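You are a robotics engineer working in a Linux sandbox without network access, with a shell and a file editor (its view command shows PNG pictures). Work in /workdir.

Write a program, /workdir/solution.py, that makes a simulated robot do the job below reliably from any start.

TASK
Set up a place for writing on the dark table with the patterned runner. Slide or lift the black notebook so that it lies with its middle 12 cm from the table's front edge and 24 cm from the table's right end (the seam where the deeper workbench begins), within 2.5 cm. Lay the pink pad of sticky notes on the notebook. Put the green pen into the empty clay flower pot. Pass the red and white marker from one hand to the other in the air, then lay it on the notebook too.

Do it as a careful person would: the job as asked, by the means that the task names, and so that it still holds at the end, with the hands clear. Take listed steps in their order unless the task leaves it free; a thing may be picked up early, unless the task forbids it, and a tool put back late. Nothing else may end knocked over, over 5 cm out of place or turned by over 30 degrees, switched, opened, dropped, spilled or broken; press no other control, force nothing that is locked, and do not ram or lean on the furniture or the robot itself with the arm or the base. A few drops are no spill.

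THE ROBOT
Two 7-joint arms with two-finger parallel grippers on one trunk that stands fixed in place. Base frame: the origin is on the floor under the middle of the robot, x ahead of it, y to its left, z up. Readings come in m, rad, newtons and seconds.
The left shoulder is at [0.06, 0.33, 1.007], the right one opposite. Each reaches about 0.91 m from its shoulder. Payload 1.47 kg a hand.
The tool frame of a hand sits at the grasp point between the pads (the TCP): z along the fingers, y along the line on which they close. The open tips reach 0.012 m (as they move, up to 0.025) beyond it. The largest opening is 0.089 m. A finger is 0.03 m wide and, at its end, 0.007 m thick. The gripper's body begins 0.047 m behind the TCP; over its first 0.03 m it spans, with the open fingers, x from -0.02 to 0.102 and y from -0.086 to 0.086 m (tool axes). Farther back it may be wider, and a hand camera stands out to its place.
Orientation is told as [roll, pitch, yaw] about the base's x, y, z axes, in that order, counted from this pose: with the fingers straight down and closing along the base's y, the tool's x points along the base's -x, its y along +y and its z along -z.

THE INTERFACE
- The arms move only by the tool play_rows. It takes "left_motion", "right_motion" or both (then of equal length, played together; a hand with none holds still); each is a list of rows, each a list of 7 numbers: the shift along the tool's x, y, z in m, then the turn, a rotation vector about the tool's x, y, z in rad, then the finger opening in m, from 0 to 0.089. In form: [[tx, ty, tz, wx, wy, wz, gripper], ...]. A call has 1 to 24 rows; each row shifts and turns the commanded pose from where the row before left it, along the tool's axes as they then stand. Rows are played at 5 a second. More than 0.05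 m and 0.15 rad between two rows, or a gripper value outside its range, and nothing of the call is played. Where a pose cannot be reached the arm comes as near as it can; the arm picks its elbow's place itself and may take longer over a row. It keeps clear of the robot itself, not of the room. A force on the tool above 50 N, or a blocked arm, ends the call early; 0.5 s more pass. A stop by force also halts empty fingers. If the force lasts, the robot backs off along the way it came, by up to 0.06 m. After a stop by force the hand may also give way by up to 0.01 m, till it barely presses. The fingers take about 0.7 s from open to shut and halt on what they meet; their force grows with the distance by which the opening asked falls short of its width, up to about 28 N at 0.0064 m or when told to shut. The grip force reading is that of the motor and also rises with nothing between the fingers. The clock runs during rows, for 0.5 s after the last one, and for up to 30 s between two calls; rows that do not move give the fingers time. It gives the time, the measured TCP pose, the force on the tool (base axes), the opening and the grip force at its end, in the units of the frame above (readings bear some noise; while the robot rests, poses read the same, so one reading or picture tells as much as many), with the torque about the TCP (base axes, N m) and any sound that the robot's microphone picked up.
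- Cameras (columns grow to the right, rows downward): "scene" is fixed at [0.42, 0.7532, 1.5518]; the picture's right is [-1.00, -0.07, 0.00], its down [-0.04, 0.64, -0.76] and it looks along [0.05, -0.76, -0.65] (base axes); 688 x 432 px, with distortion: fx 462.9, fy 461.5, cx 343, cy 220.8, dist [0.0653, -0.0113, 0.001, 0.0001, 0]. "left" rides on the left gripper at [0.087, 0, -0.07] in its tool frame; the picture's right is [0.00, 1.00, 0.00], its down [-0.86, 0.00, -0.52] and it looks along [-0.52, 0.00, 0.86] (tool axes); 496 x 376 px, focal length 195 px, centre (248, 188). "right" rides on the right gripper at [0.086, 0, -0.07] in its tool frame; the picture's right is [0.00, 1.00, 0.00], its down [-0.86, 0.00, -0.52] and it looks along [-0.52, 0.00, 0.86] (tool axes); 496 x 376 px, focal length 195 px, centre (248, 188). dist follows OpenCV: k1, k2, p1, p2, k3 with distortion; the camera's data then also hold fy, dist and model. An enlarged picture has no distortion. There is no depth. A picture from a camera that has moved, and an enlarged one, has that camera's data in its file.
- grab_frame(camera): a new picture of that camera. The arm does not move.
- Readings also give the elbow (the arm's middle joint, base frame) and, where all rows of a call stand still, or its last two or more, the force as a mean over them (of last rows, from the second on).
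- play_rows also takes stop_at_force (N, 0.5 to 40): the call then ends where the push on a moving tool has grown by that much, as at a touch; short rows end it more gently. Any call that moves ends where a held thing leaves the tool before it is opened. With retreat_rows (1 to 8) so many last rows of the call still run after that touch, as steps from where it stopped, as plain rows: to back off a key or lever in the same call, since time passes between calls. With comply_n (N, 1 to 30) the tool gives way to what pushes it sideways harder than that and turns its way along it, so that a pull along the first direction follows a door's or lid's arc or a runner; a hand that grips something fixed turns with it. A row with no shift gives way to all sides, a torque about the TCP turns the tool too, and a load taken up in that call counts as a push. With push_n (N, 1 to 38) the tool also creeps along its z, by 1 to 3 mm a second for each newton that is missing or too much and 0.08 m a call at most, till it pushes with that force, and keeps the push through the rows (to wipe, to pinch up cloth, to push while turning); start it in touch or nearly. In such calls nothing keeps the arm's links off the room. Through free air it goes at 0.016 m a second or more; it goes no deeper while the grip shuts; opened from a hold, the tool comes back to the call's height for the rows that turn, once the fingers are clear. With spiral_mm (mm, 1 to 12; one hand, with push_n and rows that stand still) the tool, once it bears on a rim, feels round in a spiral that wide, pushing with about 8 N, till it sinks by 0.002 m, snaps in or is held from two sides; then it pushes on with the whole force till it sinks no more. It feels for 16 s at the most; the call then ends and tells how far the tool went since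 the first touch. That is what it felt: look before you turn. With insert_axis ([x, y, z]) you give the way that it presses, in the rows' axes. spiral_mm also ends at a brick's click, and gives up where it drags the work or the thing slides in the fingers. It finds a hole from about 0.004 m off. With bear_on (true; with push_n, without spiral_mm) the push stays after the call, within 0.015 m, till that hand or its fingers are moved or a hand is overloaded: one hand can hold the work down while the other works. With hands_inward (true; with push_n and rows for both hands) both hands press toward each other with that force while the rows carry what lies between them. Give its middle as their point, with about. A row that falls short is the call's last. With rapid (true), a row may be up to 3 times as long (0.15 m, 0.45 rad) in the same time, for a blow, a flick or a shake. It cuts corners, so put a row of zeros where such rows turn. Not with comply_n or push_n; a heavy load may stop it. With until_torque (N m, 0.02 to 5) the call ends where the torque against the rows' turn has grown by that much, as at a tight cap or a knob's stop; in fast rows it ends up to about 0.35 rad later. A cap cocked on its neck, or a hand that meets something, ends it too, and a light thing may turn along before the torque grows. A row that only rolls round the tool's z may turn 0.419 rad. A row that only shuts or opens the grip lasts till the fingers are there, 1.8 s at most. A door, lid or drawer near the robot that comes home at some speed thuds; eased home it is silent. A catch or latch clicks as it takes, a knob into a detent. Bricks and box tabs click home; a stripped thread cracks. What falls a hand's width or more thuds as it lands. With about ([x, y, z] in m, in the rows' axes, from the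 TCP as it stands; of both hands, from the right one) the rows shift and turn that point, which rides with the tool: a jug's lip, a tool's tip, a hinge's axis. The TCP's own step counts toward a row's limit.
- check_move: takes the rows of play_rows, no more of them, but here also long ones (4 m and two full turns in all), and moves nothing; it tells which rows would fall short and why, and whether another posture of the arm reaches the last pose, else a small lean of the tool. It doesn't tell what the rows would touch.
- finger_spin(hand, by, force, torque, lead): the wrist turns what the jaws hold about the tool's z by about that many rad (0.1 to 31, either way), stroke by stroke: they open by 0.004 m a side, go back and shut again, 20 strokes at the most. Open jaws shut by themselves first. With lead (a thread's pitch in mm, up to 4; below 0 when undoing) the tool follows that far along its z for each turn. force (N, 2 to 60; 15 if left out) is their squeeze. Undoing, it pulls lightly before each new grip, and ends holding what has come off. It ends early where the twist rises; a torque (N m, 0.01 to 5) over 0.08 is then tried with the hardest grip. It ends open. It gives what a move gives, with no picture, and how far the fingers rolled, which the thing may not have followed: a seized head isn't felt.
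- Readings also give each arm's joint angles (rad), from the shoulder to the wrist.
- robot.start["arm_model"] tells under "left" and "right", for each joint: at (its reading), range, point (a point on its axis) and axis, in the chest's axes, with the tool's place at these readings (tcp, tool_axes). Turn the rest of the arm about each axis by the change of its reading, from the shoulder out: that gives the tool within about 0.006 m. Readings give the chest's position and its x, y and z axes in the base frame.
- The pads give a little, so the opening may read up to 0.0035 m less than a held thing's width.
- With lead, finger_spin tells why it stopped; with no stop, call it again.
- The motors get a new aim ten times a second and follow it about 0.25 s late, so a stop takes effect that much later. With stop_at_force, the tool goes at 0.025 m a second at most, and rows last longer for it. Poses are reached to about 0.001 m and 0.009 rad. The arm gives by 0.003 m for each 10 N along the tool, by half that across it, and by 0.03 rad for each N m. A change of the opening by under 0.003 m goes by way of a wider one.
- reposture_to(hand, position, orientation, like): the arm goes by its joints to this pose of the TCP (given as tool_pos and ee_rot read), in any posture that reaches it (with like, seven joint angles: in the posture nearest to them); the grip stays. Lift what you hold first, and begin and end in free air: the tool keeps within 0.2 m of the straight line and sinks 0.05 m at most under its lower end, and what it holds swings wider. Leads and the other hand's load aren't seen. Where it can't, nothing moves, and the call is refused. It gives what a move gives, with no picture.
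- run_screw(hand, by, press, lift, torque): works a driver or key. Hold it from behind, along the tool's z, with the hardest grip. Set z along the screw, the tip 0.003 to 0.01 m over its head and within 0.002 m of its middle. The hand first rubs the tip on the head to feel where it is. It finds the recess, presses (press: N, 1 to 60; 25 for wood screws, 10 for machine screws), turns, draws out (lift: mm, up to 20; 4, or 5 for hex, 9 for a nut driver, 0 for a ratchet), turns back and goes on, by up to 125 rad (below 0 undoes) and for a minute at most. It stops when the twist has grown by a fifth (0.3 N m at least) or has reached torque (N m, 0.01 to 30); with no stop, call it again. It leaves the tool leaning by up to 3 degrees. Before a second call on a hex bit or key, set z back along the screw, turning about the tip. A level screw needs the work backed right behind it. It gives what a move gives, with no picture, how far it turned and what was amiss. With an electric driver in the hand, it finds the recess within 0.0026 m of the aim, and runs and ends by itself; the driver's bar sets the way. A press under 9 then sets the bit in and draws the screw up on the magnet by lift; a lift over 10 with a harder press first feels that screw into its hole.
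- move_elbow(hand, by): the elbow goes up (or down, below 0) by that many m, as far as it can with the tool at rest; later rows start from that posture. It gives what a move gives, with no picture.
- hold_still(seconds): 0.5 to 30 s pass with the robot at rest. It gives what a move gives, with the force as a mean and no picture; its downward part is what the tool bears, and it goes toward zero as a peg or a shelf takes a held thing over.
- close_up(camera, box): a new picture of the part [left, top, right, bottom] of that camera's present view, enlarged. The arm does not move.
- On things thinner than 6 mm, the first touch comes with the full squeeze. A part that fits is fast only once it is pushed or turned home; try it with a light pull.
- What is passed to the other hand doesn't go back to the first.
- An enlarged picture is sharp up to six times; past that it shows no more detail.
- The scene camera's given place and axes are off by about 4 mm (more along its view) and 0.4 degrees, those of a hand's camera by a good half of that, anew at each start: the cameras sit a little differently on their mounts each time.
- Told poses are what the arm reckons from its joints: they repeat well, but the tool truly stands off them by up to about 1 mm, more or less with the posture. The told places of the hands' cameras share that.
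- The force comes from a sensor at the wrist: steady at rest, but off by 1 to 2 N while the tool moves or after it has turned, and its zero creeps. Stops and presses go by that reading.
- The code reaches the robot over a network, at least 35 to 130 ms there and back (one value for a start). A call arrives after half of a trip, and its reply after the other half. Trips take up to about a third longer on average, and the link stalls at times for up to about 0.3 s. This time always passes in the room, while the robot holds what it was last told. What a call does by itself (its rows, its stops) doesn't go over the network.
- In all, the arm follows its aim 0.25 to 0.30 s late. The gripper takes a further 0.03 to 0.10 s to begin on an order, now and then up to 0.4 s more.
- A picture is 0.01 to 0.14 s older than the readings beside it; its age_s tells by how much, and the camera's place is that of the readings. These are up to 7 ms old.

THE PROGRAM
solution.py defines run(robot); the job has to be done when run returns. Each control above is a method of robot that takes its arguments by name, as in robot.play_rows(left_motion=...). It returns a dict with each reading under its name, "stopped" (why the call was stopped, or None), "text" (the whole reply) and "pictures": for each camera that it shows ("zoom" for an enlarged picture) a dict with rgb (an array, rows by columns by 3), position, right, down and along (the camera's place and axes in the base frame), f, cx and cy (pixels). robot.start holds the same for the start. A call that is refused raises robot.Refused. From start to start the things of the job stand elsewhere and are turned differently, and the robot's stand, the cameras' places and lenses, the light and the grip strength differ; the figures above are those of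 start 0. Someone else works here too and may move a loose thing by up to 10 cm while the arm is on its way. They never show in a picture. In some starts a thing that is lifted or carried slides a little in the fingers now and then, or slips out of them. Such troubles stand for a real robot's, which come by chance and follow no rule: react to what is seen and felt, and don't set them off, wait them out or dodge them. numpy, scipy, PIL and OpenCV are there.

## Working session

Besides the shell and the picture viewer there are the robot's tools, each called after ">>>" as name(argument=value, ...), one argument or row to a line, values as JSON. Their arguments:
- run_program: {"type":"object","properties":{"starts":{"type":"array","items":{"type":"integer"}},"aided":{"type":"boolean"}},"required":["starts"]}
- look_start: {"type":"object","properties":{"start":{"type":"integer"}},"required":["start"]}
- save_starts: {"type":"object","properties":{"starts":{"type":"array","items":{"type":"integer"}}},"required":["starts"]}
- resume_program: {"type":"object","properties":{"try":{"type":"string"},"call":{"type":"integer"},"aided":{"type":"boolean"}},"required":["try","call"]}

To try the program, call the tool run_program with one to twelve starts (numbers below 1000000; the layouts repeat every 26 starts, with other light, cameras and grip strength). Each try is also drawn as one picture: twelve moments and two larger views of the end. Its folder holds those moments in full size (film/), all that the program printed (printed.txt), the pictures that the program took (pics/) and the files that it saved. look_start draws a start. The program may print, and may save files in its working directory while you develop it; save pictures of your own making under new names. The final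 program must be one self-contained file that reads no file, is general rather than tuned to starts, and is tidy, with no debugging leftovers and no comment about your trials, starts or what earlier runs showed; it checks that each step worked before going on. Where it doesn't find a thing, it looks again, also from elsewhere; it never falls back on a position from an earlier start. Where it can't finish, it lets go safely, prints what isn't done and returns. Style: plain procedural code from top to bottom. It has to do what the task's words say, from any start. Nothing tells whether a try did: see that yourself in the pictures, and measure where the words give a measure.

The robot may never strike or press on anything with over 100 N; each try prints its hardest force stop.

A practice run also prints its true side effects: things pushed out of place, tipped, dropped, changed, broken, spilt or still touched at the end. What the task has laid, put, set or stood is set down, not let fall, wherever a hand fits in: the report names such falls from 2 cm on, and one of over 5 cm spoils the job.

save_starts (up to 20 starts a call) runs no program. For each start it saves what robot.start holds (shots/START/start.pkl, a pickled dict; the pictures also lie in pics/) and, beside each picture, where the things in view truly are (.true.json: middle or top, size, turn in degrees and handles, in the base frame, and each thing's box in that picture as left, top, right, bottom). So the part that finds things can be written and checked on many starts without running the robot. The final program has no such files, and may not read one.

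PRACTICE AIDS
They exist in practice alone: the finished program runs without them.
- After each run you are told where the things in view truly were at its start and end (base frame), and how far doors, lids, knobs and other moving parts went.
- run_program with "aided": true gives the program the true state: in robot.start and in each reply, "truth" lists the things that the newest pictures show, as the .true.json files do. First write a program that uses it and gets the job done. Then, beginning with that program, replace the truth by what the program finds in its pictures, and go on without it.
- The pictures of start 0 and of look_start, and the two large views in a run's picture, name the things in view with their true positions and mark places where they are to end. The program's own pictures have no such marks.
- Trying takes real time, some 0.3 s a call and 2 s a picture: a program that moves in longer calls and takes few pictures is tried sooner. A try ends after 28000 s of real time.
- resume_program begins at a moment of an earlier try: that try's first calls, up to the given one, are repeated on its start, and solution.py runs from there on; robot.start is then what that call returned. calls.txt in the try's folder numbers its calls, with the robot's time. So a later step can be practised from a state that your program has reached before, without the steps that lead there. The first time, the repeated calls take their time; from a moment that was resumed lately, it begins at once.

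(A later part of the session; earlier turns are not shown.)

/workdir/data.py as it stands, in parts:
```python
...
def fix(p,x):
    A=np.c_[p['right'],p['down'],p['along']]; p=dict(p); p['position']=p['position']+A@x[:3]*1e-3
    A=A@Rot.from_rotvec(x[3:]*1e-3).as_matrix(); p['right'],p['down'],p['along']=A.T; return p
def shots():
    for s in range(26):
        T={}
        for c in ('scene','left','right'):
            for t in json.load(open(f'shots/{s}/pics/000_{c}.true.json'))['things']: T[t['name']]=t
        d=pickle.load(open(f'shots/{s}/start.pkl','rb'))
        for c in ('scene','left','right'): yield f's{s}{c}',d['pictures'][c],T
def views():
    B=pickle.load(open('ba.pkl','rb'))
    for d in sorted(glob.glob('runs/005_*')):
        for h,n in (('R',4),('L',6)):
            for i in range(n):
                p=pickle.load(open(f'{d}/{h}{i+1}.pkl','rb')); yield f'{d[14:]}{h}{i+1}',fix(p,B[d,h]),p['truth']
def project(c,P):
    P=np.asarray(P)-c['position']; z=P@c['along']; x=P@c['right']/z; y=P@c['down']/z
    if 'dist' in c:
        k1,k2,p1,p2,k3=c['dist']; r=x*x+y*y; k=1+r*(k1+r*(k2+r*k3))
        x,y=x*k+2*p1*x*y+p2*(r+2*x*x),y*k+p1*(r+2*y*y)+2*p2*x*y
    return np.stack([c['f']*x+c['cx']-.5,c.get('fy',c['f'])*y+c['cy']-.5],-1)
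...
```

>>> resume_program(
  try="005_start24",
  call=10,
)

```text
start 24: the program ran to its end; ended at 36 s after 13 calls; force stops 0; side effects: none; picture: runs/006_start24/film.png
truly, at the start (base frame, m): black notebook middle [0.55, 0.121, 0.909], turned 0.0 degrees; dark table top top [0.59, -0.17, 0.9], turned -90.0 degrees; sticky notes middle [0.7, 0.18, 0.905], turned -90.0 degrees; pen middle [0.638, 0.326, 0.905], turned -108.0 degrees; clay plant pot middle [0.728, 0.054, 0.95], turned -93.0 degrees; marker pen middle [0.822, -0.259, 0.909], turned 79.0 degrees; notebook cover middle [0.551, 0.121, 0.917], turned to -0.0 degrees (shut 0.0, open 178.0)
truly, at the end (base frame, m): black notebook middle [0.55, 0.121, 0.909], turned 0.0 degrees; dark table top top [0.59, -0.17, 0.9], turned -90.0 degrees; sticky notes middle [0.7, 0.18, 0.905], turned -90.0 degrees; pen middle [0.638, 0.326, 0.905], turned -108.0 degrees; clay plant pot middle [0.728, 0.054, 0.95], turned -93.0 degrees; marker pen middle [0.822, -0.259, 0.909], turned 79.0 degrees; key ring middle [0.586, -0.325, 0.903], turned to -0.5 degrees (shut -5.0, open 150.0); bottle opener middle [0.555, -0.346, 0.906], turned -146.0 degrees; carton outer flap middle [0.871, -0.06, 1.036], turned to 112.0 degrees (shut 0.0, open 110.0); carton inner flap middle [0.941, -0.121, 1.032], turned to 122.0 degrees (shut 0.0, open 110.0); toadstool garden middle [0.933, -0.181, 0.968], turned to -0.0 degrees (shut 0.0, open 360.0); music globe middle [0.933, -0.181, 0.97], turned -90.0 degrees; elastic band middle [0.603, 0.121, 0.918], slid to -0.0 (shut 0.0, open 0.029); notebook cover middle [0.551, 0.121, 0.917], turned to -0.0 degrees (shut 0.0, open 178.0); packing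 film wad middle [0.933, -0.052, 0.963]; carton inner flap middle [0.928, 0.008, 1.035], turned to 107.0 degrees (shut 0.0, open 110.0)
truly, parts that move: notebook cover turns from 0 (shut) to 178 (open) degrees: -0 at the start, -0 to -0 on the way, -0 at the end; elastic band slides from 0 (shut) to 29 (open) mm: -0 at the start, -0 to -0 on the way, -0 at the end; carton outer flap turns from 0 (shut) to 110 (open) degrees: 112 at the start, 112 to 112 on the way, 112 at the end; toadstool garden turns from 0 (shut) to 360 (open) degrees: -0 at the start, -0 to -0 on the way, -0 at the end; winding key turns from 0 (shut) to 190 (open) degrees: -0 at the start, -0 to -0 on the way, -0 at the end; carton inner flap turns from 0 (shut) to 110 (open) degrees: 122 at the start, 122 to 122 on the way, 122 at the end; carton inner flap turns from 0 (shut) to 110 (open) degrees: 122 at the start, 122 to 122 on the way, 122 at the end; carton inner flap turns from 0 (shut) to 110 (open) degrees: 107 at the start, 107 to 107 on the way, 107 at the end
right hand would fall short: row 1, 4, 6 (row 1: the arm is stretched; short by 0.014 m and 0.035 rad; no clear posture reaches the last pose from here; it does with the tool turned by [0.367, -0.349, 0.14] rad about the base axes)
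right t 18.4 err [-0.1809  0.0339  0.0786] 0.604 F [-0.1, 0.3, 0.6] w 0.04 q [0.23, 0.778, -0.407, 0.377, 0.417, 2.197, -2.62]
: [[1.0, 0.0, 0.0], [0.0, 1.0, 0.0], [0.0, 0.0, 1.0]] None
right t 19.4 err [-0.1433  0.0261  0.06  ] 0.4712 F [0.0, 0.4, 0.7] w 0.04 q [0.182, 0.747, -0.115, 0.49, 0.124, 2.005, -2.522]
: [[1.0, 0.0001, 0.0], [-0.0001, 1.0, -0.0001], [0.0, 0.0001, 1.0]] None
21.5 [0.4996, -0.3, 1.1496] [-0.002, 0.0, -1.573] [0.204, -0.087, -0.127, 1.613, -0.01, 1.62, -1.492] : [[1.0, -0.0001, 0.0], [0.0001, 1.0, 0.0], [0.0, 0.0, 1.0]]
25.8 [0.4997, -0.3, 1.1499] [-0.002, 0.0, 1.569] [0.072, -0.091, -0.003, 1.616, 0.0, 1.614, 1.641] : [[1.0, 0.0, 0.0], [0.0, 1.0, 0.0], [0.0, 0.0, 1.0]]
31.1 [0.6002, -0.2002, 1.1194] [0.0, 0.0, -0.525] [0.164, 0.323, 0.098, 1.189, -0.031, 1.632, -2.363] : [[1.0, 0.0, 0.0], [0.0, 1.0, 0.0], [0.0, 0.0, 1.0]]
[0.6002, -0.2002, 1.1195] [0.0, 0.0, -0.525]
[0.6002, -0.2002, 1.1195] [0.0, 0.0, -0.525]
[0.6002, -0.2002, 1.1195] [0.0, 0.0, -0.525]
[0.6002, -0.2002, 1.1195] [0.0, 0.0, -0.525]
[0.6002, -0.2002, 1.1195] [0.0, 0.0, -0.525]
[0.6002, -0.2002, 1.1195] [0.0, 0.0, -0.525]
```

```bash
cd /workdir; cat > t2.py <<'E'
from data import *
import itertools,collections
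D=collections.defaultdict(list)
def at(p,t,u,v,z):
    a=np.radians(t['yaw']); P=np.array(t['centre'])+[u*np.cos(a)-v*np.sin(a),u*np.sin(a)+v*np.cos(a),0]; P[2]=z
    x,y=np.round(project(p,P)).astype(int); H,W=p['rgb'].shape[:2]
    if not(0<=x<W and 0<=y<H): return
    if W==496 and (y>305 or (y>210 and not 185<x<310)): return
    h=cv2.cvtColor(p['rgb'][y:y+1,x:x+1].astype('f4')/255,cv2.COLOR_RGB2HSV)[0,0]; h[0]=(h[0]+180)%360-180; return h
for n,p,T in itertools.chain(shots(),views()):
    for k,o,u,v,z in (('cap','marker pen',.043,0,.912),('white','marker pen',-.005,0,.912),('green','pen',.003,0,.906),('tip','pen',.058,0,.906),('pink','sticky notes',0,0,.91),('pot','clay plant pot',.052,0,1.),('pot','clay plant pot',-.052,0,1.),('book','black notebook',0,0,.917),('table','black notebook',0.03,-.2,.9),('table','black notebook',0.03,-.3,.9),('floor','black notebook',-.08,-.35,.9)):
        h=at(p,T[o],u,v,z)
        if h is not None: D[k].append(h)
np.set_printoptions(precision=2,suppress=True,linewidth=200)
for k,v in D.items():
    q=np.percentile(v,[2,8,20,50,80,92,98],axis=0); print(k,len(v),'H',q[:,0].round(),'S',q[:,1],'V',q[:,2])
E
python3 t2.py
```

```text
cap 78 H [-1.  0.  1.  2.  4.  5. 15.] S [0.29 0.44 0.51 0.67 0.72 0.74 0.76] V [0.3  0.54 0.65 0.79 0.92 0.98 1.  ]
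white 73 H [-167. -152.    0.   42.  120.  167.  180.] S [0.   0.   0.   0.02 0.04 0.06 0.07] V [0.51 0.72 0.87 0.96 1.   1.   1.  ]
green 88 H [ 36.  92. 106. 116. 122. 124. 129.] S [0.22 0.27 0.33 0.42 0.49 0.52 0.54] V [0.09 0.14 0.28 0.41 0.55 0.65 0.79]
tip 85 H [ 18.  25.  30.  37.  48.  76. 130.] S [0.01 0.02 0.06 0.13 0.21 0.31 0.42] V [0.1  0.12 0.19 0.53 0.75 0.91 0.96]
pink 91 H [-95. -51. -29. -20. -14. -11.   4.] S [0.01 0.06 0.12 0.2  0.27 0.29 0.41] V [0.69 0.82 0.87 0.93 1.   1.   1.  ]
pot 174 H [ 0. 16. 17. 19. 20. 23. 28.] S [0.1  0.4  0.5  0.6  0.68 0.72 0.8 ] V [0.3  0.39 0.49 0.66 0.81 0.92 1.  ]
book 111 H [-160.    0.   30.   45.   80.  150.  180.] S [0.02 0.03 0.04 0.07 0.12 0.16 0.18] V [0.13 0.15 0.17 0.21 0.27 0.33 0.41]
table 222 H [ 0. 19. 22. 27. 31. 36. 47.] S [0.03 0.05 0.09 0.15 0.23 0.27 0.3 ] V [0.26 0.29 0.31 0.39 0.49 0.56 0.62]
floor 96 H [23. 25. 27. 29. 32. 36. 61.] S [0.06 0.22 0.36 0.46 0.54 0.64 0.89] V [0.07 0.12 0.17 0.41 0.66 0.8  0.91]
```

```bash
mkdir -p /workdir/src; cd /workdir; cat > src/a_head.py <<'E'
"""Set up a place for writing on the dark table.

The hand cameras survey the table and find its front edge and right end. The
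notebook is slid to its place under two fingertips, the pad is laid on it, the
pen is stood in the pot, and the marker is passed from the right hand to the
left and laid beside the pad. Each step is checked by eye before the next.

Lengths are in metres and angles in degrees. `w` is a dict that holds the
robot, its latest readings and what has been seen so far.
"""
import itertools

import cv2
import numpy as np
from scipy.optimize import least_squares
from scipy.spatial.transform import Rotation

# The job
TABLE_HEIGHT = 0.90
FROM_FRONT, FROM_END = 0.12, 0.24
SIZE = {
    "notebook": np.array([0.150, 0.211, 0.018]),
    "pad": np.array([0.076, 0.076, 0.010]),
    "pen": np.array([0.142, 0.010, 0.010]),
    "marker": np.array([0.135, 0.018, 0.018]),
    "pot": np.array([0.110, 0.110, 0.100]),
}

X, Y, UP = np.eye(3)


def unit(vector):
    return vector / np.linalg.norm(vector)


def ramp(value, zero, one):
    """0 at `zero`, 1 at `one`, straight in between and flat outside."""
    return np.clip((value - zero) / (one - zero), 0, 1)


def heading(vector):
    return np.degrees(np.arctan2(vector[1], vector[0]))


def toward(angle):
    return np.array([np.cos(np.radians(angle)), np.sin(np.radians(angle)), 0.0])


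E
cat > src/b_see.py <<'E'
# ---------------------------------------------------------------- pictures

# For each thing: the turns to try, and the least score that counts as seen.
SEARCH = {
    "front edge": (np.arange(-12, 13, 1.5), 0.45),
    "seam": (np.arange(-12, 13, 1.0), 0.35),
    "notebook": (np.arange(-90, 90, 3.0), 0.45),
    "pad": (np.arange(-45, 45, 7.5), 0.55),
    "pen": (np.arange(-180, 180, 5.0), 0.5),
    "marker": (np.arange(-180, 180, 7.5), 0.55),
    "pot": (np.zeros(1), 0.45),
}


def camera_axes(picture):
    return np.column_stack([picture["right"], picture["down"], picture["along"]])


def remounted(picture, mount):
    """The picture with its camera shifted and turned by the mount's error."""
    axes = camera_axes(picture)
    right, down, along = (axes @ Rotation.from_rotvec(mount[3:]).as_matrix()).T
    return dict(picture, position=picture["position"] + axes @ mount[:3],
                right=right, down=down, along=along)


def mount_error(pictures):
    """The camera's error on its mount: rays to the same spot have to meet."""
    sift = cv2.SIFT_create(contrastThreshold=0.02)
    spots = []
    for picture in pictures:
        grey = cv2.cvtColor(picture["rgb"], cv2.COLOR_RGB2GRAY)
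        keys, marks = sift.detectAndCompute(grey, None)
        rays = (np.array([key.pt for key in keys]) + 0.25 - [picture["cx"], picture["cy"]]) / picture["f"]
        off_hand = (rays[:, 1] < 0.09) | ((rays[:, 1] < 0.57) & (abs(rays[:, 0]) < 0.32))
        spots.append((np.c_[rays, np.ones(len(rays))][off_hand], marks[off_hand]))
    first, second, rays = [], [], []
    for i, j in itertools.combinations(range(len(pictures)), 2):
        for best, next_best in cv2.BFMatcher().knnMatch(spots[i][1], spots[j][1], k=2):
            if best.distance < 0.8 * next_best.distance:
                first.append(i)
                second.append(j)
                rays.append((spots[i][0][best.queryIdx], spots[j][0][best.trainIdx]))
    rays = np.array(rays)
    mount = np.zeros(6)
    if len(rays) < 30:
        return mount

    def misses(mount):
        cameras = [remounted(picture, mount) for picture in pictures]
        axes = np.array([camera_axes(camera) for camera in cameras])
        places = np.array([camera["position"] for camera in cameras])
        a = np.einsum("nij,nj->ni", axes[first], rays[:, 0])
        b = np.einsum("nij,nj->ni", axes[second], rays[:, 1])
        base = places[second] - places[first]
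        normal_a, normal_b = np.cross(base, a), np.cross(base, b)
        return pictures[0]["f"] * (normal_a * b).sum(1) / np.sqrt((normal_a ** 2 + normal_b ** 2).sum(1))

    for pixels in (8, 1.5, 0.8):
        good = abs(misses(mount)) < pixels
        mount = least_squares(lambda m: np.r_[misses(m)[good], m / 0.01], mount,
                              x_scale=0.001, loss="soft_l1", f_scale=0.3).x
    return mount


def flat_view(picture, centre, axes, half, cell):
    """The picture as it lies on a plane; rows run along axes[0], columns along axes[1]."""
    a, b = np.meshgrid(*(np.arange(-n, n + 1) * cell for n in half), indexing="ij")
    points = centre + a[..., None] * axes[0] + b[..., None] * axes[1]
    x, y, depth = np.moveaxis((points - picture["position"]) @ camera_axes(picture), -1, 0)
    depth = np.maximum(depth, 1e-3)
    x, y = x / depth, y / depth
    square = np.minimum(x * x + y * y, 2)
    k1, k2 = picture.get("dist", (0, 0))[:2]
    stretch = 1 + square * (k1 + square * k2)
    column = picture["f"] * x * stretch + picture["cx"] - 0.5
    row = picture.get("fy", picture["f"]) * y * stretch + picture["cy"] - 0.5
    blur = 0.4 * cell * picture["f"] / np.linalg.norm(centre - picture["position"])
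    rgb = cv2.GaussianBlur(picture["rgb"].astype(np.float32) / 255, (0, 0), max(blur, 0.6))
    inside = (column > 2) & (column < rgb.shape[1] - 3) & (row > 2) & (row < rgb.shape[0] - 3)
    flat = cv2.remap(rgb, column.astype(np.float32), row.astype(np.float32),
                     cv2.INTER_LINEAR, borderMode=cv2.BORDER_REPLICATE)
    return flat, inside


def cues(rgb, cell):
    """Maps of the colours and edges by which the things are told apart."""
    hue, saturation, value = cv2.split(cv2.cvtColor(rgb, cv2.COLOR_RGB2HSV))
    red, green, blue = cv2.split(rgb)

    def hue_near(middle, width):
        return ramp(abs((hue - middle + 180) % 360 - 180), 1.6 * width, width)

    shade = np.log(cv2.GaussianBlur(rgb, (0, 0), 0.0012 / cell) + 0.03)
    down, across = np.gradient(shade, cell, axis=(0, 1))
    straight, skew = (down ** 2 - across ** 2).sum(2), (2 * down * across).sum(2)
    strength = np.hypot(straight, skew) + 15 ** 2
    window = np.ones((1, 2 * round(0.004 / cell) + 1), np.uint8)
    pale = ramp(value, 0.4, 0.65) * ramp(saturation, 0.55, 0.42)
    return {
        "red": hue_near(-1, 9) * ramp(saturation, 0.3, 0.5) * ramp(value, 0.15, 0.35),
        "green": hue_near(120, 32) * ramp(saturation, 0.15, 0.35) * ramp(value, 0.08, 0.18),
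        "clay": hue_near(18, 7) * ramp(saturation, 0.35, 0.5) * ramp(value, 0.15, 0.35),
        "white": ramp(value, 0.4, 0.65) * ramp(saturation, 0.35, 0.2),
        "pale": pale,
        "pink": pale * ramp(red + 2 * blue - 3 * green, 0.02, 0.12),
        "warm": np.clip(shade[..., 0] - shade[..., 2], -0.2, 0.3),
        "wood": hue_near(30, 12) * ramp(saturation, 0.25, 0.45),
        "crack": ramp(cv2.morphologyEx(np.log(value + 0.03), cv2.MORPH_BLACKHAT, window), 0.05, 0.25),
        "straight": straight / strength,
        "skew": skew / strength,
    }


def pattern(name, half, cell, angle):
    """What a thing looks like when turned by `angle`, as (cue, weight, area) parts."""
    a, b = np.meshgrid(*(np.arange(-half, half + 1, dtype=np.float32) * cell,) * 2, indexing="ij")
    cos, sin, _ = map(float, toward(angle))
    u, v = a * cos + b * sin, b * cos - a * sin

    def between(value, low, high):
        return ramp(np.minimum(value - low, high - value), -cell / 2, cell / 2)

    def edge(weight, area):
        straight, skew, _ = toward(2 * angle)
        return [("straight", weight * straight, area), ("skew", weight * skew, area)]

    def rod(cue, weight, start, end, radius):
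        length = between(u, start, end)
        return [(cue, weight, length * ramp(abs(v), 1.3 * radius, 0.3 * radius)),
                (cue, -0.6 * weight, length * ramp(abs(v), radius, 2.5 * radius) * (abs(v) < 3 * radius))]

    if name == "front edge":
        length = abs(v) < 0.15
        return (edge(0.5, length * between(u, -0.001, 0.001))
                + [("wood", 0.6, length * between(u, -0.02, 0)), ("wood", -0.6, length * between(u, 0, 0.03))])
    if name == "seam":
        length = abs(u) < 0.14
        return [("crack", 1, length * between(v, -0.001, 0.001)),
                ("crack", -1, length * between(abs(v), 0.005, 0.012))]
    if name == "notebook":
        out_u, out_v = abs(u) - SIZE[name][0] / 2, abs(v) - SIZE[name][1] / 2
        out = np.maximum(out_u, out_v)
        return (edge(0.45, between(out_u, -0.001, 0.001) * (out_v < 0))
                + edge(-0.55, between(out_v, -0.001, 0.001) * (out_u < 0))
                + edge(-0.3, between(out, -0.05, -0.03))
                + [("warm", 1, between(out, 0.004, 0.02)), ("warm", -1, between(out, -0.018, -0.002))])
    if name == "pad":
        out = np.maximum(abs(u), abs(v)) - SIZE[name][0] / 2
        return [("pink", 0.6, out < 0), ("pink", -0.4, between(out, 0.008, 0.016)),
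                ("pale", 0.5, ramp(out, 0.003, -0.008) * (out > -0.014)),
                ("pale", -0.5, ramp(out, -0.002, 0.01) * (out < 0.014))]
    if name == "pen":
        return (rod("green", 0.85, -0.062, 0.02, 0.005) + rod("white", 0.25, 0.054, 0.066, 0.003)
                + [("green", -0.5, between(abs(u + 0.021), 0.043, 0.065) * (abs(v) < 0.005))])
    if name == "marker":
        return (rod("red", 0.5, 0.02, 0.0675, 0.009) + rod("white", 0.45, -0.06, 0.02, 0.009)
                + rod("red", 0.1, -0.0675, -0.06, 0.009))
    out = np.hypot(u, v) - SIZE["pot"][0] / 2
    return [("clay", 1, between(out, -0.007, 0)), ("clay", -0.8, between(out, 0.001, 0.008))]


def best_match(picture, name, centre, span, axes, angles, cell):
    """Slide and turn a thing's pattern over a plane: (score, middle, angle)."""
    size = np.hypot(*SIZE[name][:2]) / 2 + 0.025 if name in SIZE else 0.155
    half = round(size / cell)
    slack = np.round(np.array(span) / cell).astype(int)
    rgb, inside = flat_view(picture, centre, axes, slack + half, cell)
    maps = {cue: (values * inside).astype(np.float32) for cue, values in cues(rgb, cell).items()}
    best = (-np.inf, centre, 0.0)
    for angle in angles:
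        kernels = {}
        for cue, weight, area in pattern(name, half, cell, angle):
            kernels[cue] = kernels.get(cue, 0) + weight * area / area.sum()
        scores = sum(cv2.matchTemplate(maps[cue], kernel.astype(np.float32), cv2.TM_CCORR)
                     for cue, kernel in kernels.items())
        if scores.max() > best[0]:
            shift = (np.unravel_index(scores.argmax(), scores.shape) - slack) * cell
            best = (float(scores.max()), centre + shift @ np.array(axes), float(angle))
    return best


def locate(picture, name, centre, span, axes=(X, Y)):
    """Find a thing on a plane within `span` of `centre`, or return None."""
    angles, least = SEARCH[name]
    _, middle, angle = best_match(picture, name, centre, span, axes, angles, 0.002 if name == "seam" else 0.003)
    nearby = angle + np.linspace(-0.8, 0.8, 11) * (angles[1] - angles[0]) if len(angles) > 1 else angles
    score, middle, angle = best_match(picture, name, middle, (0.007, 0.007), axes, nearby, 0.0008)
    if score < least:
        return None
    return {"middle": middle, "along": toward(angle)[:2] @ np.array(axes), "score": score}


E
cat > t3.py <<'E'
import sys,time,collections
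exec(open('src/a_head.py').read()+open('src/b_see.py').read())
from data import shots,views,project
N={'notebook':('black notebook',.917,180),'pad':('sticky notes',.905,90),'pen':('pen',.905,360),'marker':('marker pen',.909,360),'pot':('clay plant pot',.999,1)}
TH={k:v[1] for k,v in SEARCH.items()}
for k in SEARCH: SEARCH[k]=(SEARCH[k][0],-9)
src=list(views()) if sys.argv[1]=='v' else [s for s in shots() if 'scene' in s[0]]
for k in sys.argv[2:]:
    out=collections.defaultdict(list); t=time.time(); cnt=0
    for n,p,T in src:
        nb=T['black notebook']['centre']; ex,sy=nb[0]-0.05,nb[1]-0.511
        if k in N:
            o,z,m=N[k]; c=np.array(T[o]['centre']); c[2]=z
            r=locate(p,k,np.array([ex+0.19,sy+0.42,z]),(0.2,0.46)); e=np.linalg.norm(r['middle']-c); a=(heading(r['along'])-T[o]['yaw']+m/2)%m-m/2
        elif k=='seam':
            if n[-2]=='L': continue
            r=locate(p,k,np.array([ex+0.17,-0.39,.9]),(0,0.2)); e=r['middle'][1]-sy; a=heading(r['along'])
        else:
            r=locate(p,k,np.array([0.45,-0.15 if n[-2]!='L' else 0.35,.9]),(0.16,0)); e=r['middle'][0]-ex; a=heading(r['along'])
        cnt+=1
        out[n[-2:]].append('%s%.2f/%.1f/%.0f'%('!' if abs(e)>0.012 and r['score']>TH[k] else '',r['score'],e*1000,a) if abs(e)<0.03 or r['score']>TH[k] else '(%.2f)'%r['score'])
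    print(k,round((time.time()-t)/cnt,2))
    for v,l in out.items(): print('  ',v,' '.join(l))
E
python3 t3.py v "front edge" seam notebook pad pen marker pot
```

```text
front edge 0.31
   R1 0.81/0.0/0 0.72/0.0/-0 0.89/4.8/-1 0.74/2.2/-0 0.90/3.2/-1 0.53/2.0/0
   R2 0.40/2.2/0 !0.47/-161.4/1 0.78/4.8/-1 (0.36) 0.77/3.2/-1 (0.42)
   R3 0.88/1.4/-0 0.76/2.4/-2 0.85/4.0/-1 0.80/3.0/-0 0.85/1.8/-1 0.57/2.0/0
   R4 (0.14) (0.20) 0.85/3.2/-1 (0.22) (0.03) (0.11)
   L1 0.83/3.8/-1 0.73/2.2/0 0.77/4.0/0 0.79/2.2/0 0.79/3.2/-0 0.65/1.2/0
   L2 0.82/3.0/-0 0.67/2.2/0 0.76/1.0/1 0.78/2.2/0 0.79/0.2/1 0.84/0.4/0
   L3 0.63/3.0/-0 0.47/2.2/-0 0.53/1.8/0 0.51/0.8/-0 0.60/1.8/-0 0.62/0.4/-0
   L4 0.22/5.2/-1 0.28/1.4/0 0.22/4.8/-1 (0.17) 0.52/4.0/0 0.69/0.4/0
   L5 0.69/3.0/-1 0.58/2.2/0 0.63/3.2/0 0.65/3.0/0 0.64/3.2/0 0.70/-0.2/-1
   L6 0.59/3.8/-1 0.56/2.2/0 0.77/3.2/0 0.64/3.0/-0 0.79/2.4/0 0.53/2.0/0
seam 0.2
   R1 0.62/-2.0/1 0.66/-1.2/0 0.59/-3.2/0 0.62/0.0/0 0.43/-0.8/-0 0.82/0.0/0
   R2 0.86/-2.8/0 0.90/-1.2/0 0.85/-2.8/0 0.81/0.0/0 0.72/-0.8/0 0.76/-1.2/0
   R3 0.74/-2.8/0 0.47/-2.0/0 0.74/-2.8/-0 0.36/-0.8/-0 0.54/-0.8/0 0.55/0.8/1
   R4 0.69/-5.2/1 0.53/-2.8/0 0.47/-2.8/-0 0.29/-0.8/0 0.70/-0.8/0 0.70/-1.2/0
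notebook 0.59
   R1 !0.56/335.9/-79 0.61/6.2/0 !0.59/435.8/89 !0.64/49.4/88 !0.56/433.7/-90 !0.69/47.5/-90
   R2 !0.56/58.1/-90 0.65/7.7/-1 !0.62/436.1/-90 !0.64/51.6/-90 !0.61/438.4/89 0.59/9.2/0
   R3 !0.54/499.2/90 0.54/5.4/0 0.55/10.6/-0 0.56/4.9/0 !0.63/51.2/87 !0.63/425.9/-90
   R4 !0.68/458.7/-90 !0.55/420.8/90 !0.50/338.4/34 !0.54/419.0/-90 !0.47/507.4/-90 !0.55/458.4/-90
   L1 0.90/1.2/-0 0.87/1.7/0 0.93/0.6/-0 0.85/1.3/-1 0.97/0.4/0 0.97/1.9/-0
   L2 0.93/1.6/-0 0.86/1.3/0 0.98/0.6/-0 0.87/1.3/-0 0.98/1.4/-0 0.71/1.0/0
   L3 0.94/1.2/0 0.88/0.8/0 0.92/0.6/0 0.85/0.6/0 0.90/1.8/0 0.96/1.8/0
   L4 !0.47/158.1/-90 !0.55/194.3/-90 (0.44) !0.58/156.9/-90 !0.54/157.6/88 !0.46/232.4/-90
   L5 !0.51/437.6/11 !0.47/256.0/89 !0.48/231.6/90 !0.51/203.7/89 !0.52/436.2/12 !0.45/208.0/-90
   L6 0.75/1.2/-0 0.75/1.3/0 0.86/1.2/0 0.71/1.2/-0 0.94/0.3/-0 0.80/1.8/-0
pad 0.09
   R1 (0.16) 0.30/29.9/4 (0.18) (0.17) (0.19) (0.19)
   R2 (0.16) 0.34/2.5/-0 (0.34) (0.16) (0.32) (0.22)
   R3 0.55/12.4/-0 0.88/7.0/2 (0.45) 0.86/7.6/2 (0.31) (0.15)
   R4 (0.16) (0.26) (0.19) (0.18) (0.20) (0.21)
   L1 1.07/2.8/-0 0.84/1.7/-0 1.07/2.2/0 1.07/1.0/-1 1.07/1.7/0 1.07/1.0/0
   L2 1.07/3.5/-0 0.98/1.3/-0 1.07/2.2/0 1.06/1.0/-1 1.05/2.4/0 1.07/1.0/0
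   L3 1.06/3.9/-0 0.50/0.6/2 1.07/3.5/0 1.06/2.7/1 1.06/2.3/0 0.38/0.8/-2
   L4 1.07/2.2/-0 0.75/1.2/2 1.07/2.2/0 1.07/1.6/1 1.07/1.3/0 1.07/0.8/0
   L5 1.01/4.7/-2 (0.23) 0.95/5.0/0 1.06/1.0/-1 0.62/3.3/1 1.02/3.6/1
   L6 1.07/2.4/-0 0.99/2.1/-0 1.06/2.0/0 1.06/1.9/-1 1.07/2.0/0 1.07/0.2/0
pen 0.29
   R1 (0.24) (0.24) (0.24) (0.24) (0.23) (0.24)
   R2 (0.23) (0.23) (0.24) (0.23) (0.24) (0.24)
   R3 (0.24) (0.24) (0.24) (0.24) (0.24) (0.23)
   R4 (0.23) (0.23) (0.24) (0.23) (0.20) (0.23)
   L1 0.93/2.6/-2 0.89/3.5/-2 1.01/2.7/-0 0.97/1.8/-1 0.85/3.6/-1 !0.75/40.9/179
   L2 0.97/2.6/-2 0.90/3.2/-2 1.00/3.2/-0 1.03/1.3/-1 0.69/2.5/-2 0.82/3.2/-0
   L3 0.55/10.7/-3 0.79/5.1/-3 0.98/3.4/-0 0.98/3.0/-1 !0.78/43.3/178 0.90/3.2/-0
   L4 0.83/3.0/-2 0.80/6.0/-3 0.98/3.4/-0 0.99/2.0/-1 0.99/1.5/-1 0.85/3.6/-0
   L5 0.96/2.6/-2 0.91/3.5/-2 1.02/3.4/0 1.02/2.0/-1 0.95/2.4/-1 0.91/3.2/-0
   L6 0.96/3.2/-2 0.90/3.9/-2 1.03/2.4/0 1.02/1.3/-1 0.93/2.2/-1 !0.72/40.1/180
marker 0.21
   R1 0.98/1.4/0 0.94/1.8/-0 0.97/2.0/-0 0.97/2.0/-1 0.56/3.2/-2 0.97/5.7/-0
   R2 0.98/0.3/0 0.97/2.6/-0 0.97/1.0/-0 0.97/2.8/-1 0.95/1.7/-0 0.97/6.4/-0
   R3 0.98/0.3/0 0.90/0.8/-2 0.91/2.2/-3 0.97/1.1/-1 0.94/1.6/-0 0.97/6.8/-0
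   R4 0.98/2.0/0 0.95/3.0/-2 (0.43) 0.95/1.0/-1 0.97/0.8/-0 0.96/6.0/-0
   L1 (0.29) (0.34) (0.34) (0.33) (0.45) (0.32)
   L2 (0.41) (0.52) (0.47) !0.60/640.6/158 (0.49) (0.38)
   L3 0.56/0.8/-5 0.74/4.2/5 (0.54) 0.89/4.3/0 (0.54) 0.93/5.9/-0
   L4 (0.31) (0.33) (0.34) (0.33) (0.41) (0.39)
   L5 (0.38) (0.32) (0.40) (0.42) (0.33) (0.32)
   L6 (0.47) !0.60/177.2/-165 (0.43) 0.57/5.2/1 (0.40) !0.59/63.7/147
pot 0.04
   R1 0.72/6.2/0 !0.60/14.0/0 (0.28) !0.52/13.8/0 (0.35) !0.55/12.1/0
   R2 0.71/5.8/0 !0.57/13.9/0 (0.37) !0.53/19.0/0 (0.37) !0.49/14.1/0
   R3 0.44/6.2/0 0.67/2.4/0 (0.37) 0.68/2.7/0 !0.54/17.9/0 0.73/3.2/0
   R4 0.34/7.2/0 (0.11) (0.31) (0.18) (0.05) (0.03)
   L1 (0.22) 0.68/7.0/0 0.74/0.2/0 0.76/0.6/0 0.78/0.8/0 0.85/2.0/0
   L2 (0.32) 0.71/1.3/0 0.49/2.0/0 0.71/1.0/0 0.72/1.6/0 0.80/1.2/0
   L3 0.29/3.9/0 0.29/3.6/0 0.38/4.4/0 0.35/2.3/0 0.43/3.1/0 0.42/2.3/0
   L4 (0.06) 0.39/5.0/0 0.38/3.0/0 0.34/7.4/0 0.30/6.6/0 (0.06)
   L5 (0.05) (0.10) (0.26) (0.10) (0.13) (0.04)
   L6 !0.55/18.0/0 0.73/2.8/0 0.64/5.2/0 0.72/1.0/0 0.76/0.0/0 0.82/1.2/0
```

```bash
cd /workdir; cat > t4.py <<'E'
exec(open('src/a_head.py').read()+open('src/b_see.py').read())
from data import *
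V={n:(p,T) for n,p,T in views()}
ims=[]
for n,o,z,cue in (('11L1','clay plant pot',.999,'clay'),('11L6','clay plant pot',.999,'clay'),('24L2','clay plant pot',.999,'clay'),('7L1','pen',.905,'white'),('7R2','marker pen',.909,'red'),('11L4','sticky notes',.91,'pale'),('24L4','sticky notes',.91,'pale')):
    p,T=V[n]; c=np.array(T[o]['centre']); c[2]=z
    rgb,ins=flat_view(p,c,(X,Y),(110,110),0.0008); m=cues(rgb,0.0008)[cue]
    rgb=(rgb*255).astype('u1').copy(); a=T[o]['yaw']; s=T[o]['size']
    q=np.array([toward(a)*i*s[0]/2+toward(a+90)*j*s[1]/2 for i,j in((1,1),(1,-1),(-1,-1),(-1,1))])[:,1::-1]/0.0008+110
    if 'pot' in o: cv2.circle(rgb,(110,110),69,(0,255,0))
    else: cv2.polylines(rgb,[q.round().astype('i4')],True,(0,255,0))
    ims.append(np.vstack([rgb,np.dstack([m*255]*3).astype('u1')]))
cv2.imwrite('pics/e1.png',np.hstack(ims)[...,::-1])
E
python3 t4.py
```

```text
(no output)
```

View /workdir/pics/e1.png

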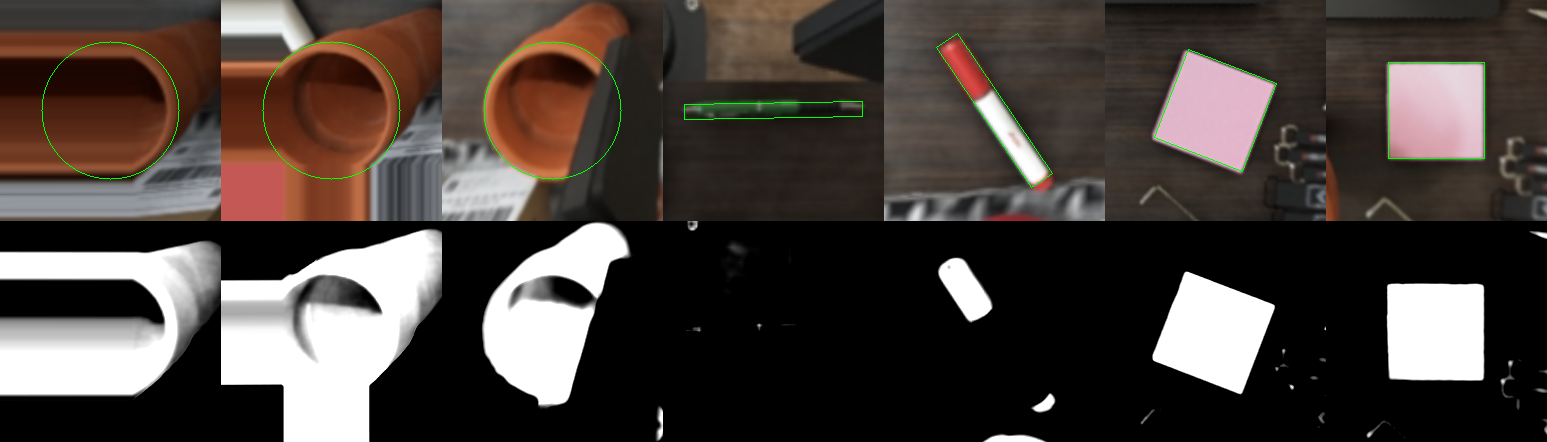

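```bash
cd /workdir; cat > t5.py <<'E'
exec(open('src/a_head.py').read()+open('src/b_see.py').read())
from data import *
import collections
G=collections.defaultdict(list)
for n,p,T in views(): G[n[:-2]].append((p,T))
sift=cv2.SIFT_create(contrastThreshold=0.01); PTS=[]
for s,l in G.items():
    nb=np.array(l[0][1]['black notebook']['centre']); o=np.array([nb[0]-0.05,nb[1]-0.511,0.9]); F=[]
    for p,T in l:
        g=cv2.cvtColor(p['rgb'],cv2.COLOR_RGB2GRAY); m=np.full(g.shape,255,'u1'); m[300:]=0; m[205:,:185]=0; m[205:,310:]=0
        k,d=sift.detectAndCompute(g,m); r=np.c_[(np.array([x.pt for x in k])+.25-[p['cx'],p['cy']])/p['f'],np.ones(len(k))]@camera_axes(p).T
        F.append((p['position'],r/np.linalg.norm(r,axis=1)[:,None],d))
    for A,B in itertools.combinations(F,2):
        for a,b in cv2.BFMatcher().knnMatch(A[2],B[2],k=2):
            if a.distance<0.8*b.distance:
                u,v=A[1][a.queryIdx],B[1][a.trainIdx]
                if u@v>0.98: continue
                t=np.linalg.lstsq(np.c_[u,-v],B[0]-A[0],rcond=None)[0]; P=A[0]+u*t[0]
                if min(t)>0 and np.linalg.norm(P-B[0]-v*t[1])<0.0015: PTS.append(P-o)
P=np.array(PTS)
V={n:(p,T) for n,p,T in views()}
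ims=[flat_view(V[n][0],np.array([0.4+0.25,-0.44+0.5,0.9]),(X,Y),(300,650),0.001)[0] for n in('7R2','7L1','7L6')]
im=ims[0].copy(); im[:,560:]=ims[1][:,560:]; im[:,830:]=ims[2][:,830:]; im=(im**0.7*255).astype('u1').copy()
for k in range(0,11):
    cv2.line(im,(150+k*100,0),(150+k*100,600),(255,255,255)); cv2.putText(im,'%.1f'%(k/10),(152+k*100,12),0,.45,(255,255,0))
    cv2.line(im,(0,50+k*100),(1300,50+k*100),(255,255,255)); cv2.putText(im,'%.1f'%(k/10),(2,48+k*100),0,.45,(255,255,0))
for x,y,z in P[np.argsort(P[:,2])]:
    if z>0.03: cv2.circle(im,(int(y*1000+150),int(x*1000+50)),3,(0,255,255) if z<0.07 else (0,0,255) if z<0.115 else (255,0,255) if z<0.17 else (255,255,0),-1)
cv2.imwrite('pics/e1.png',im[...,::-1])
E
python3 t5.py
```

```text
(no output)
```

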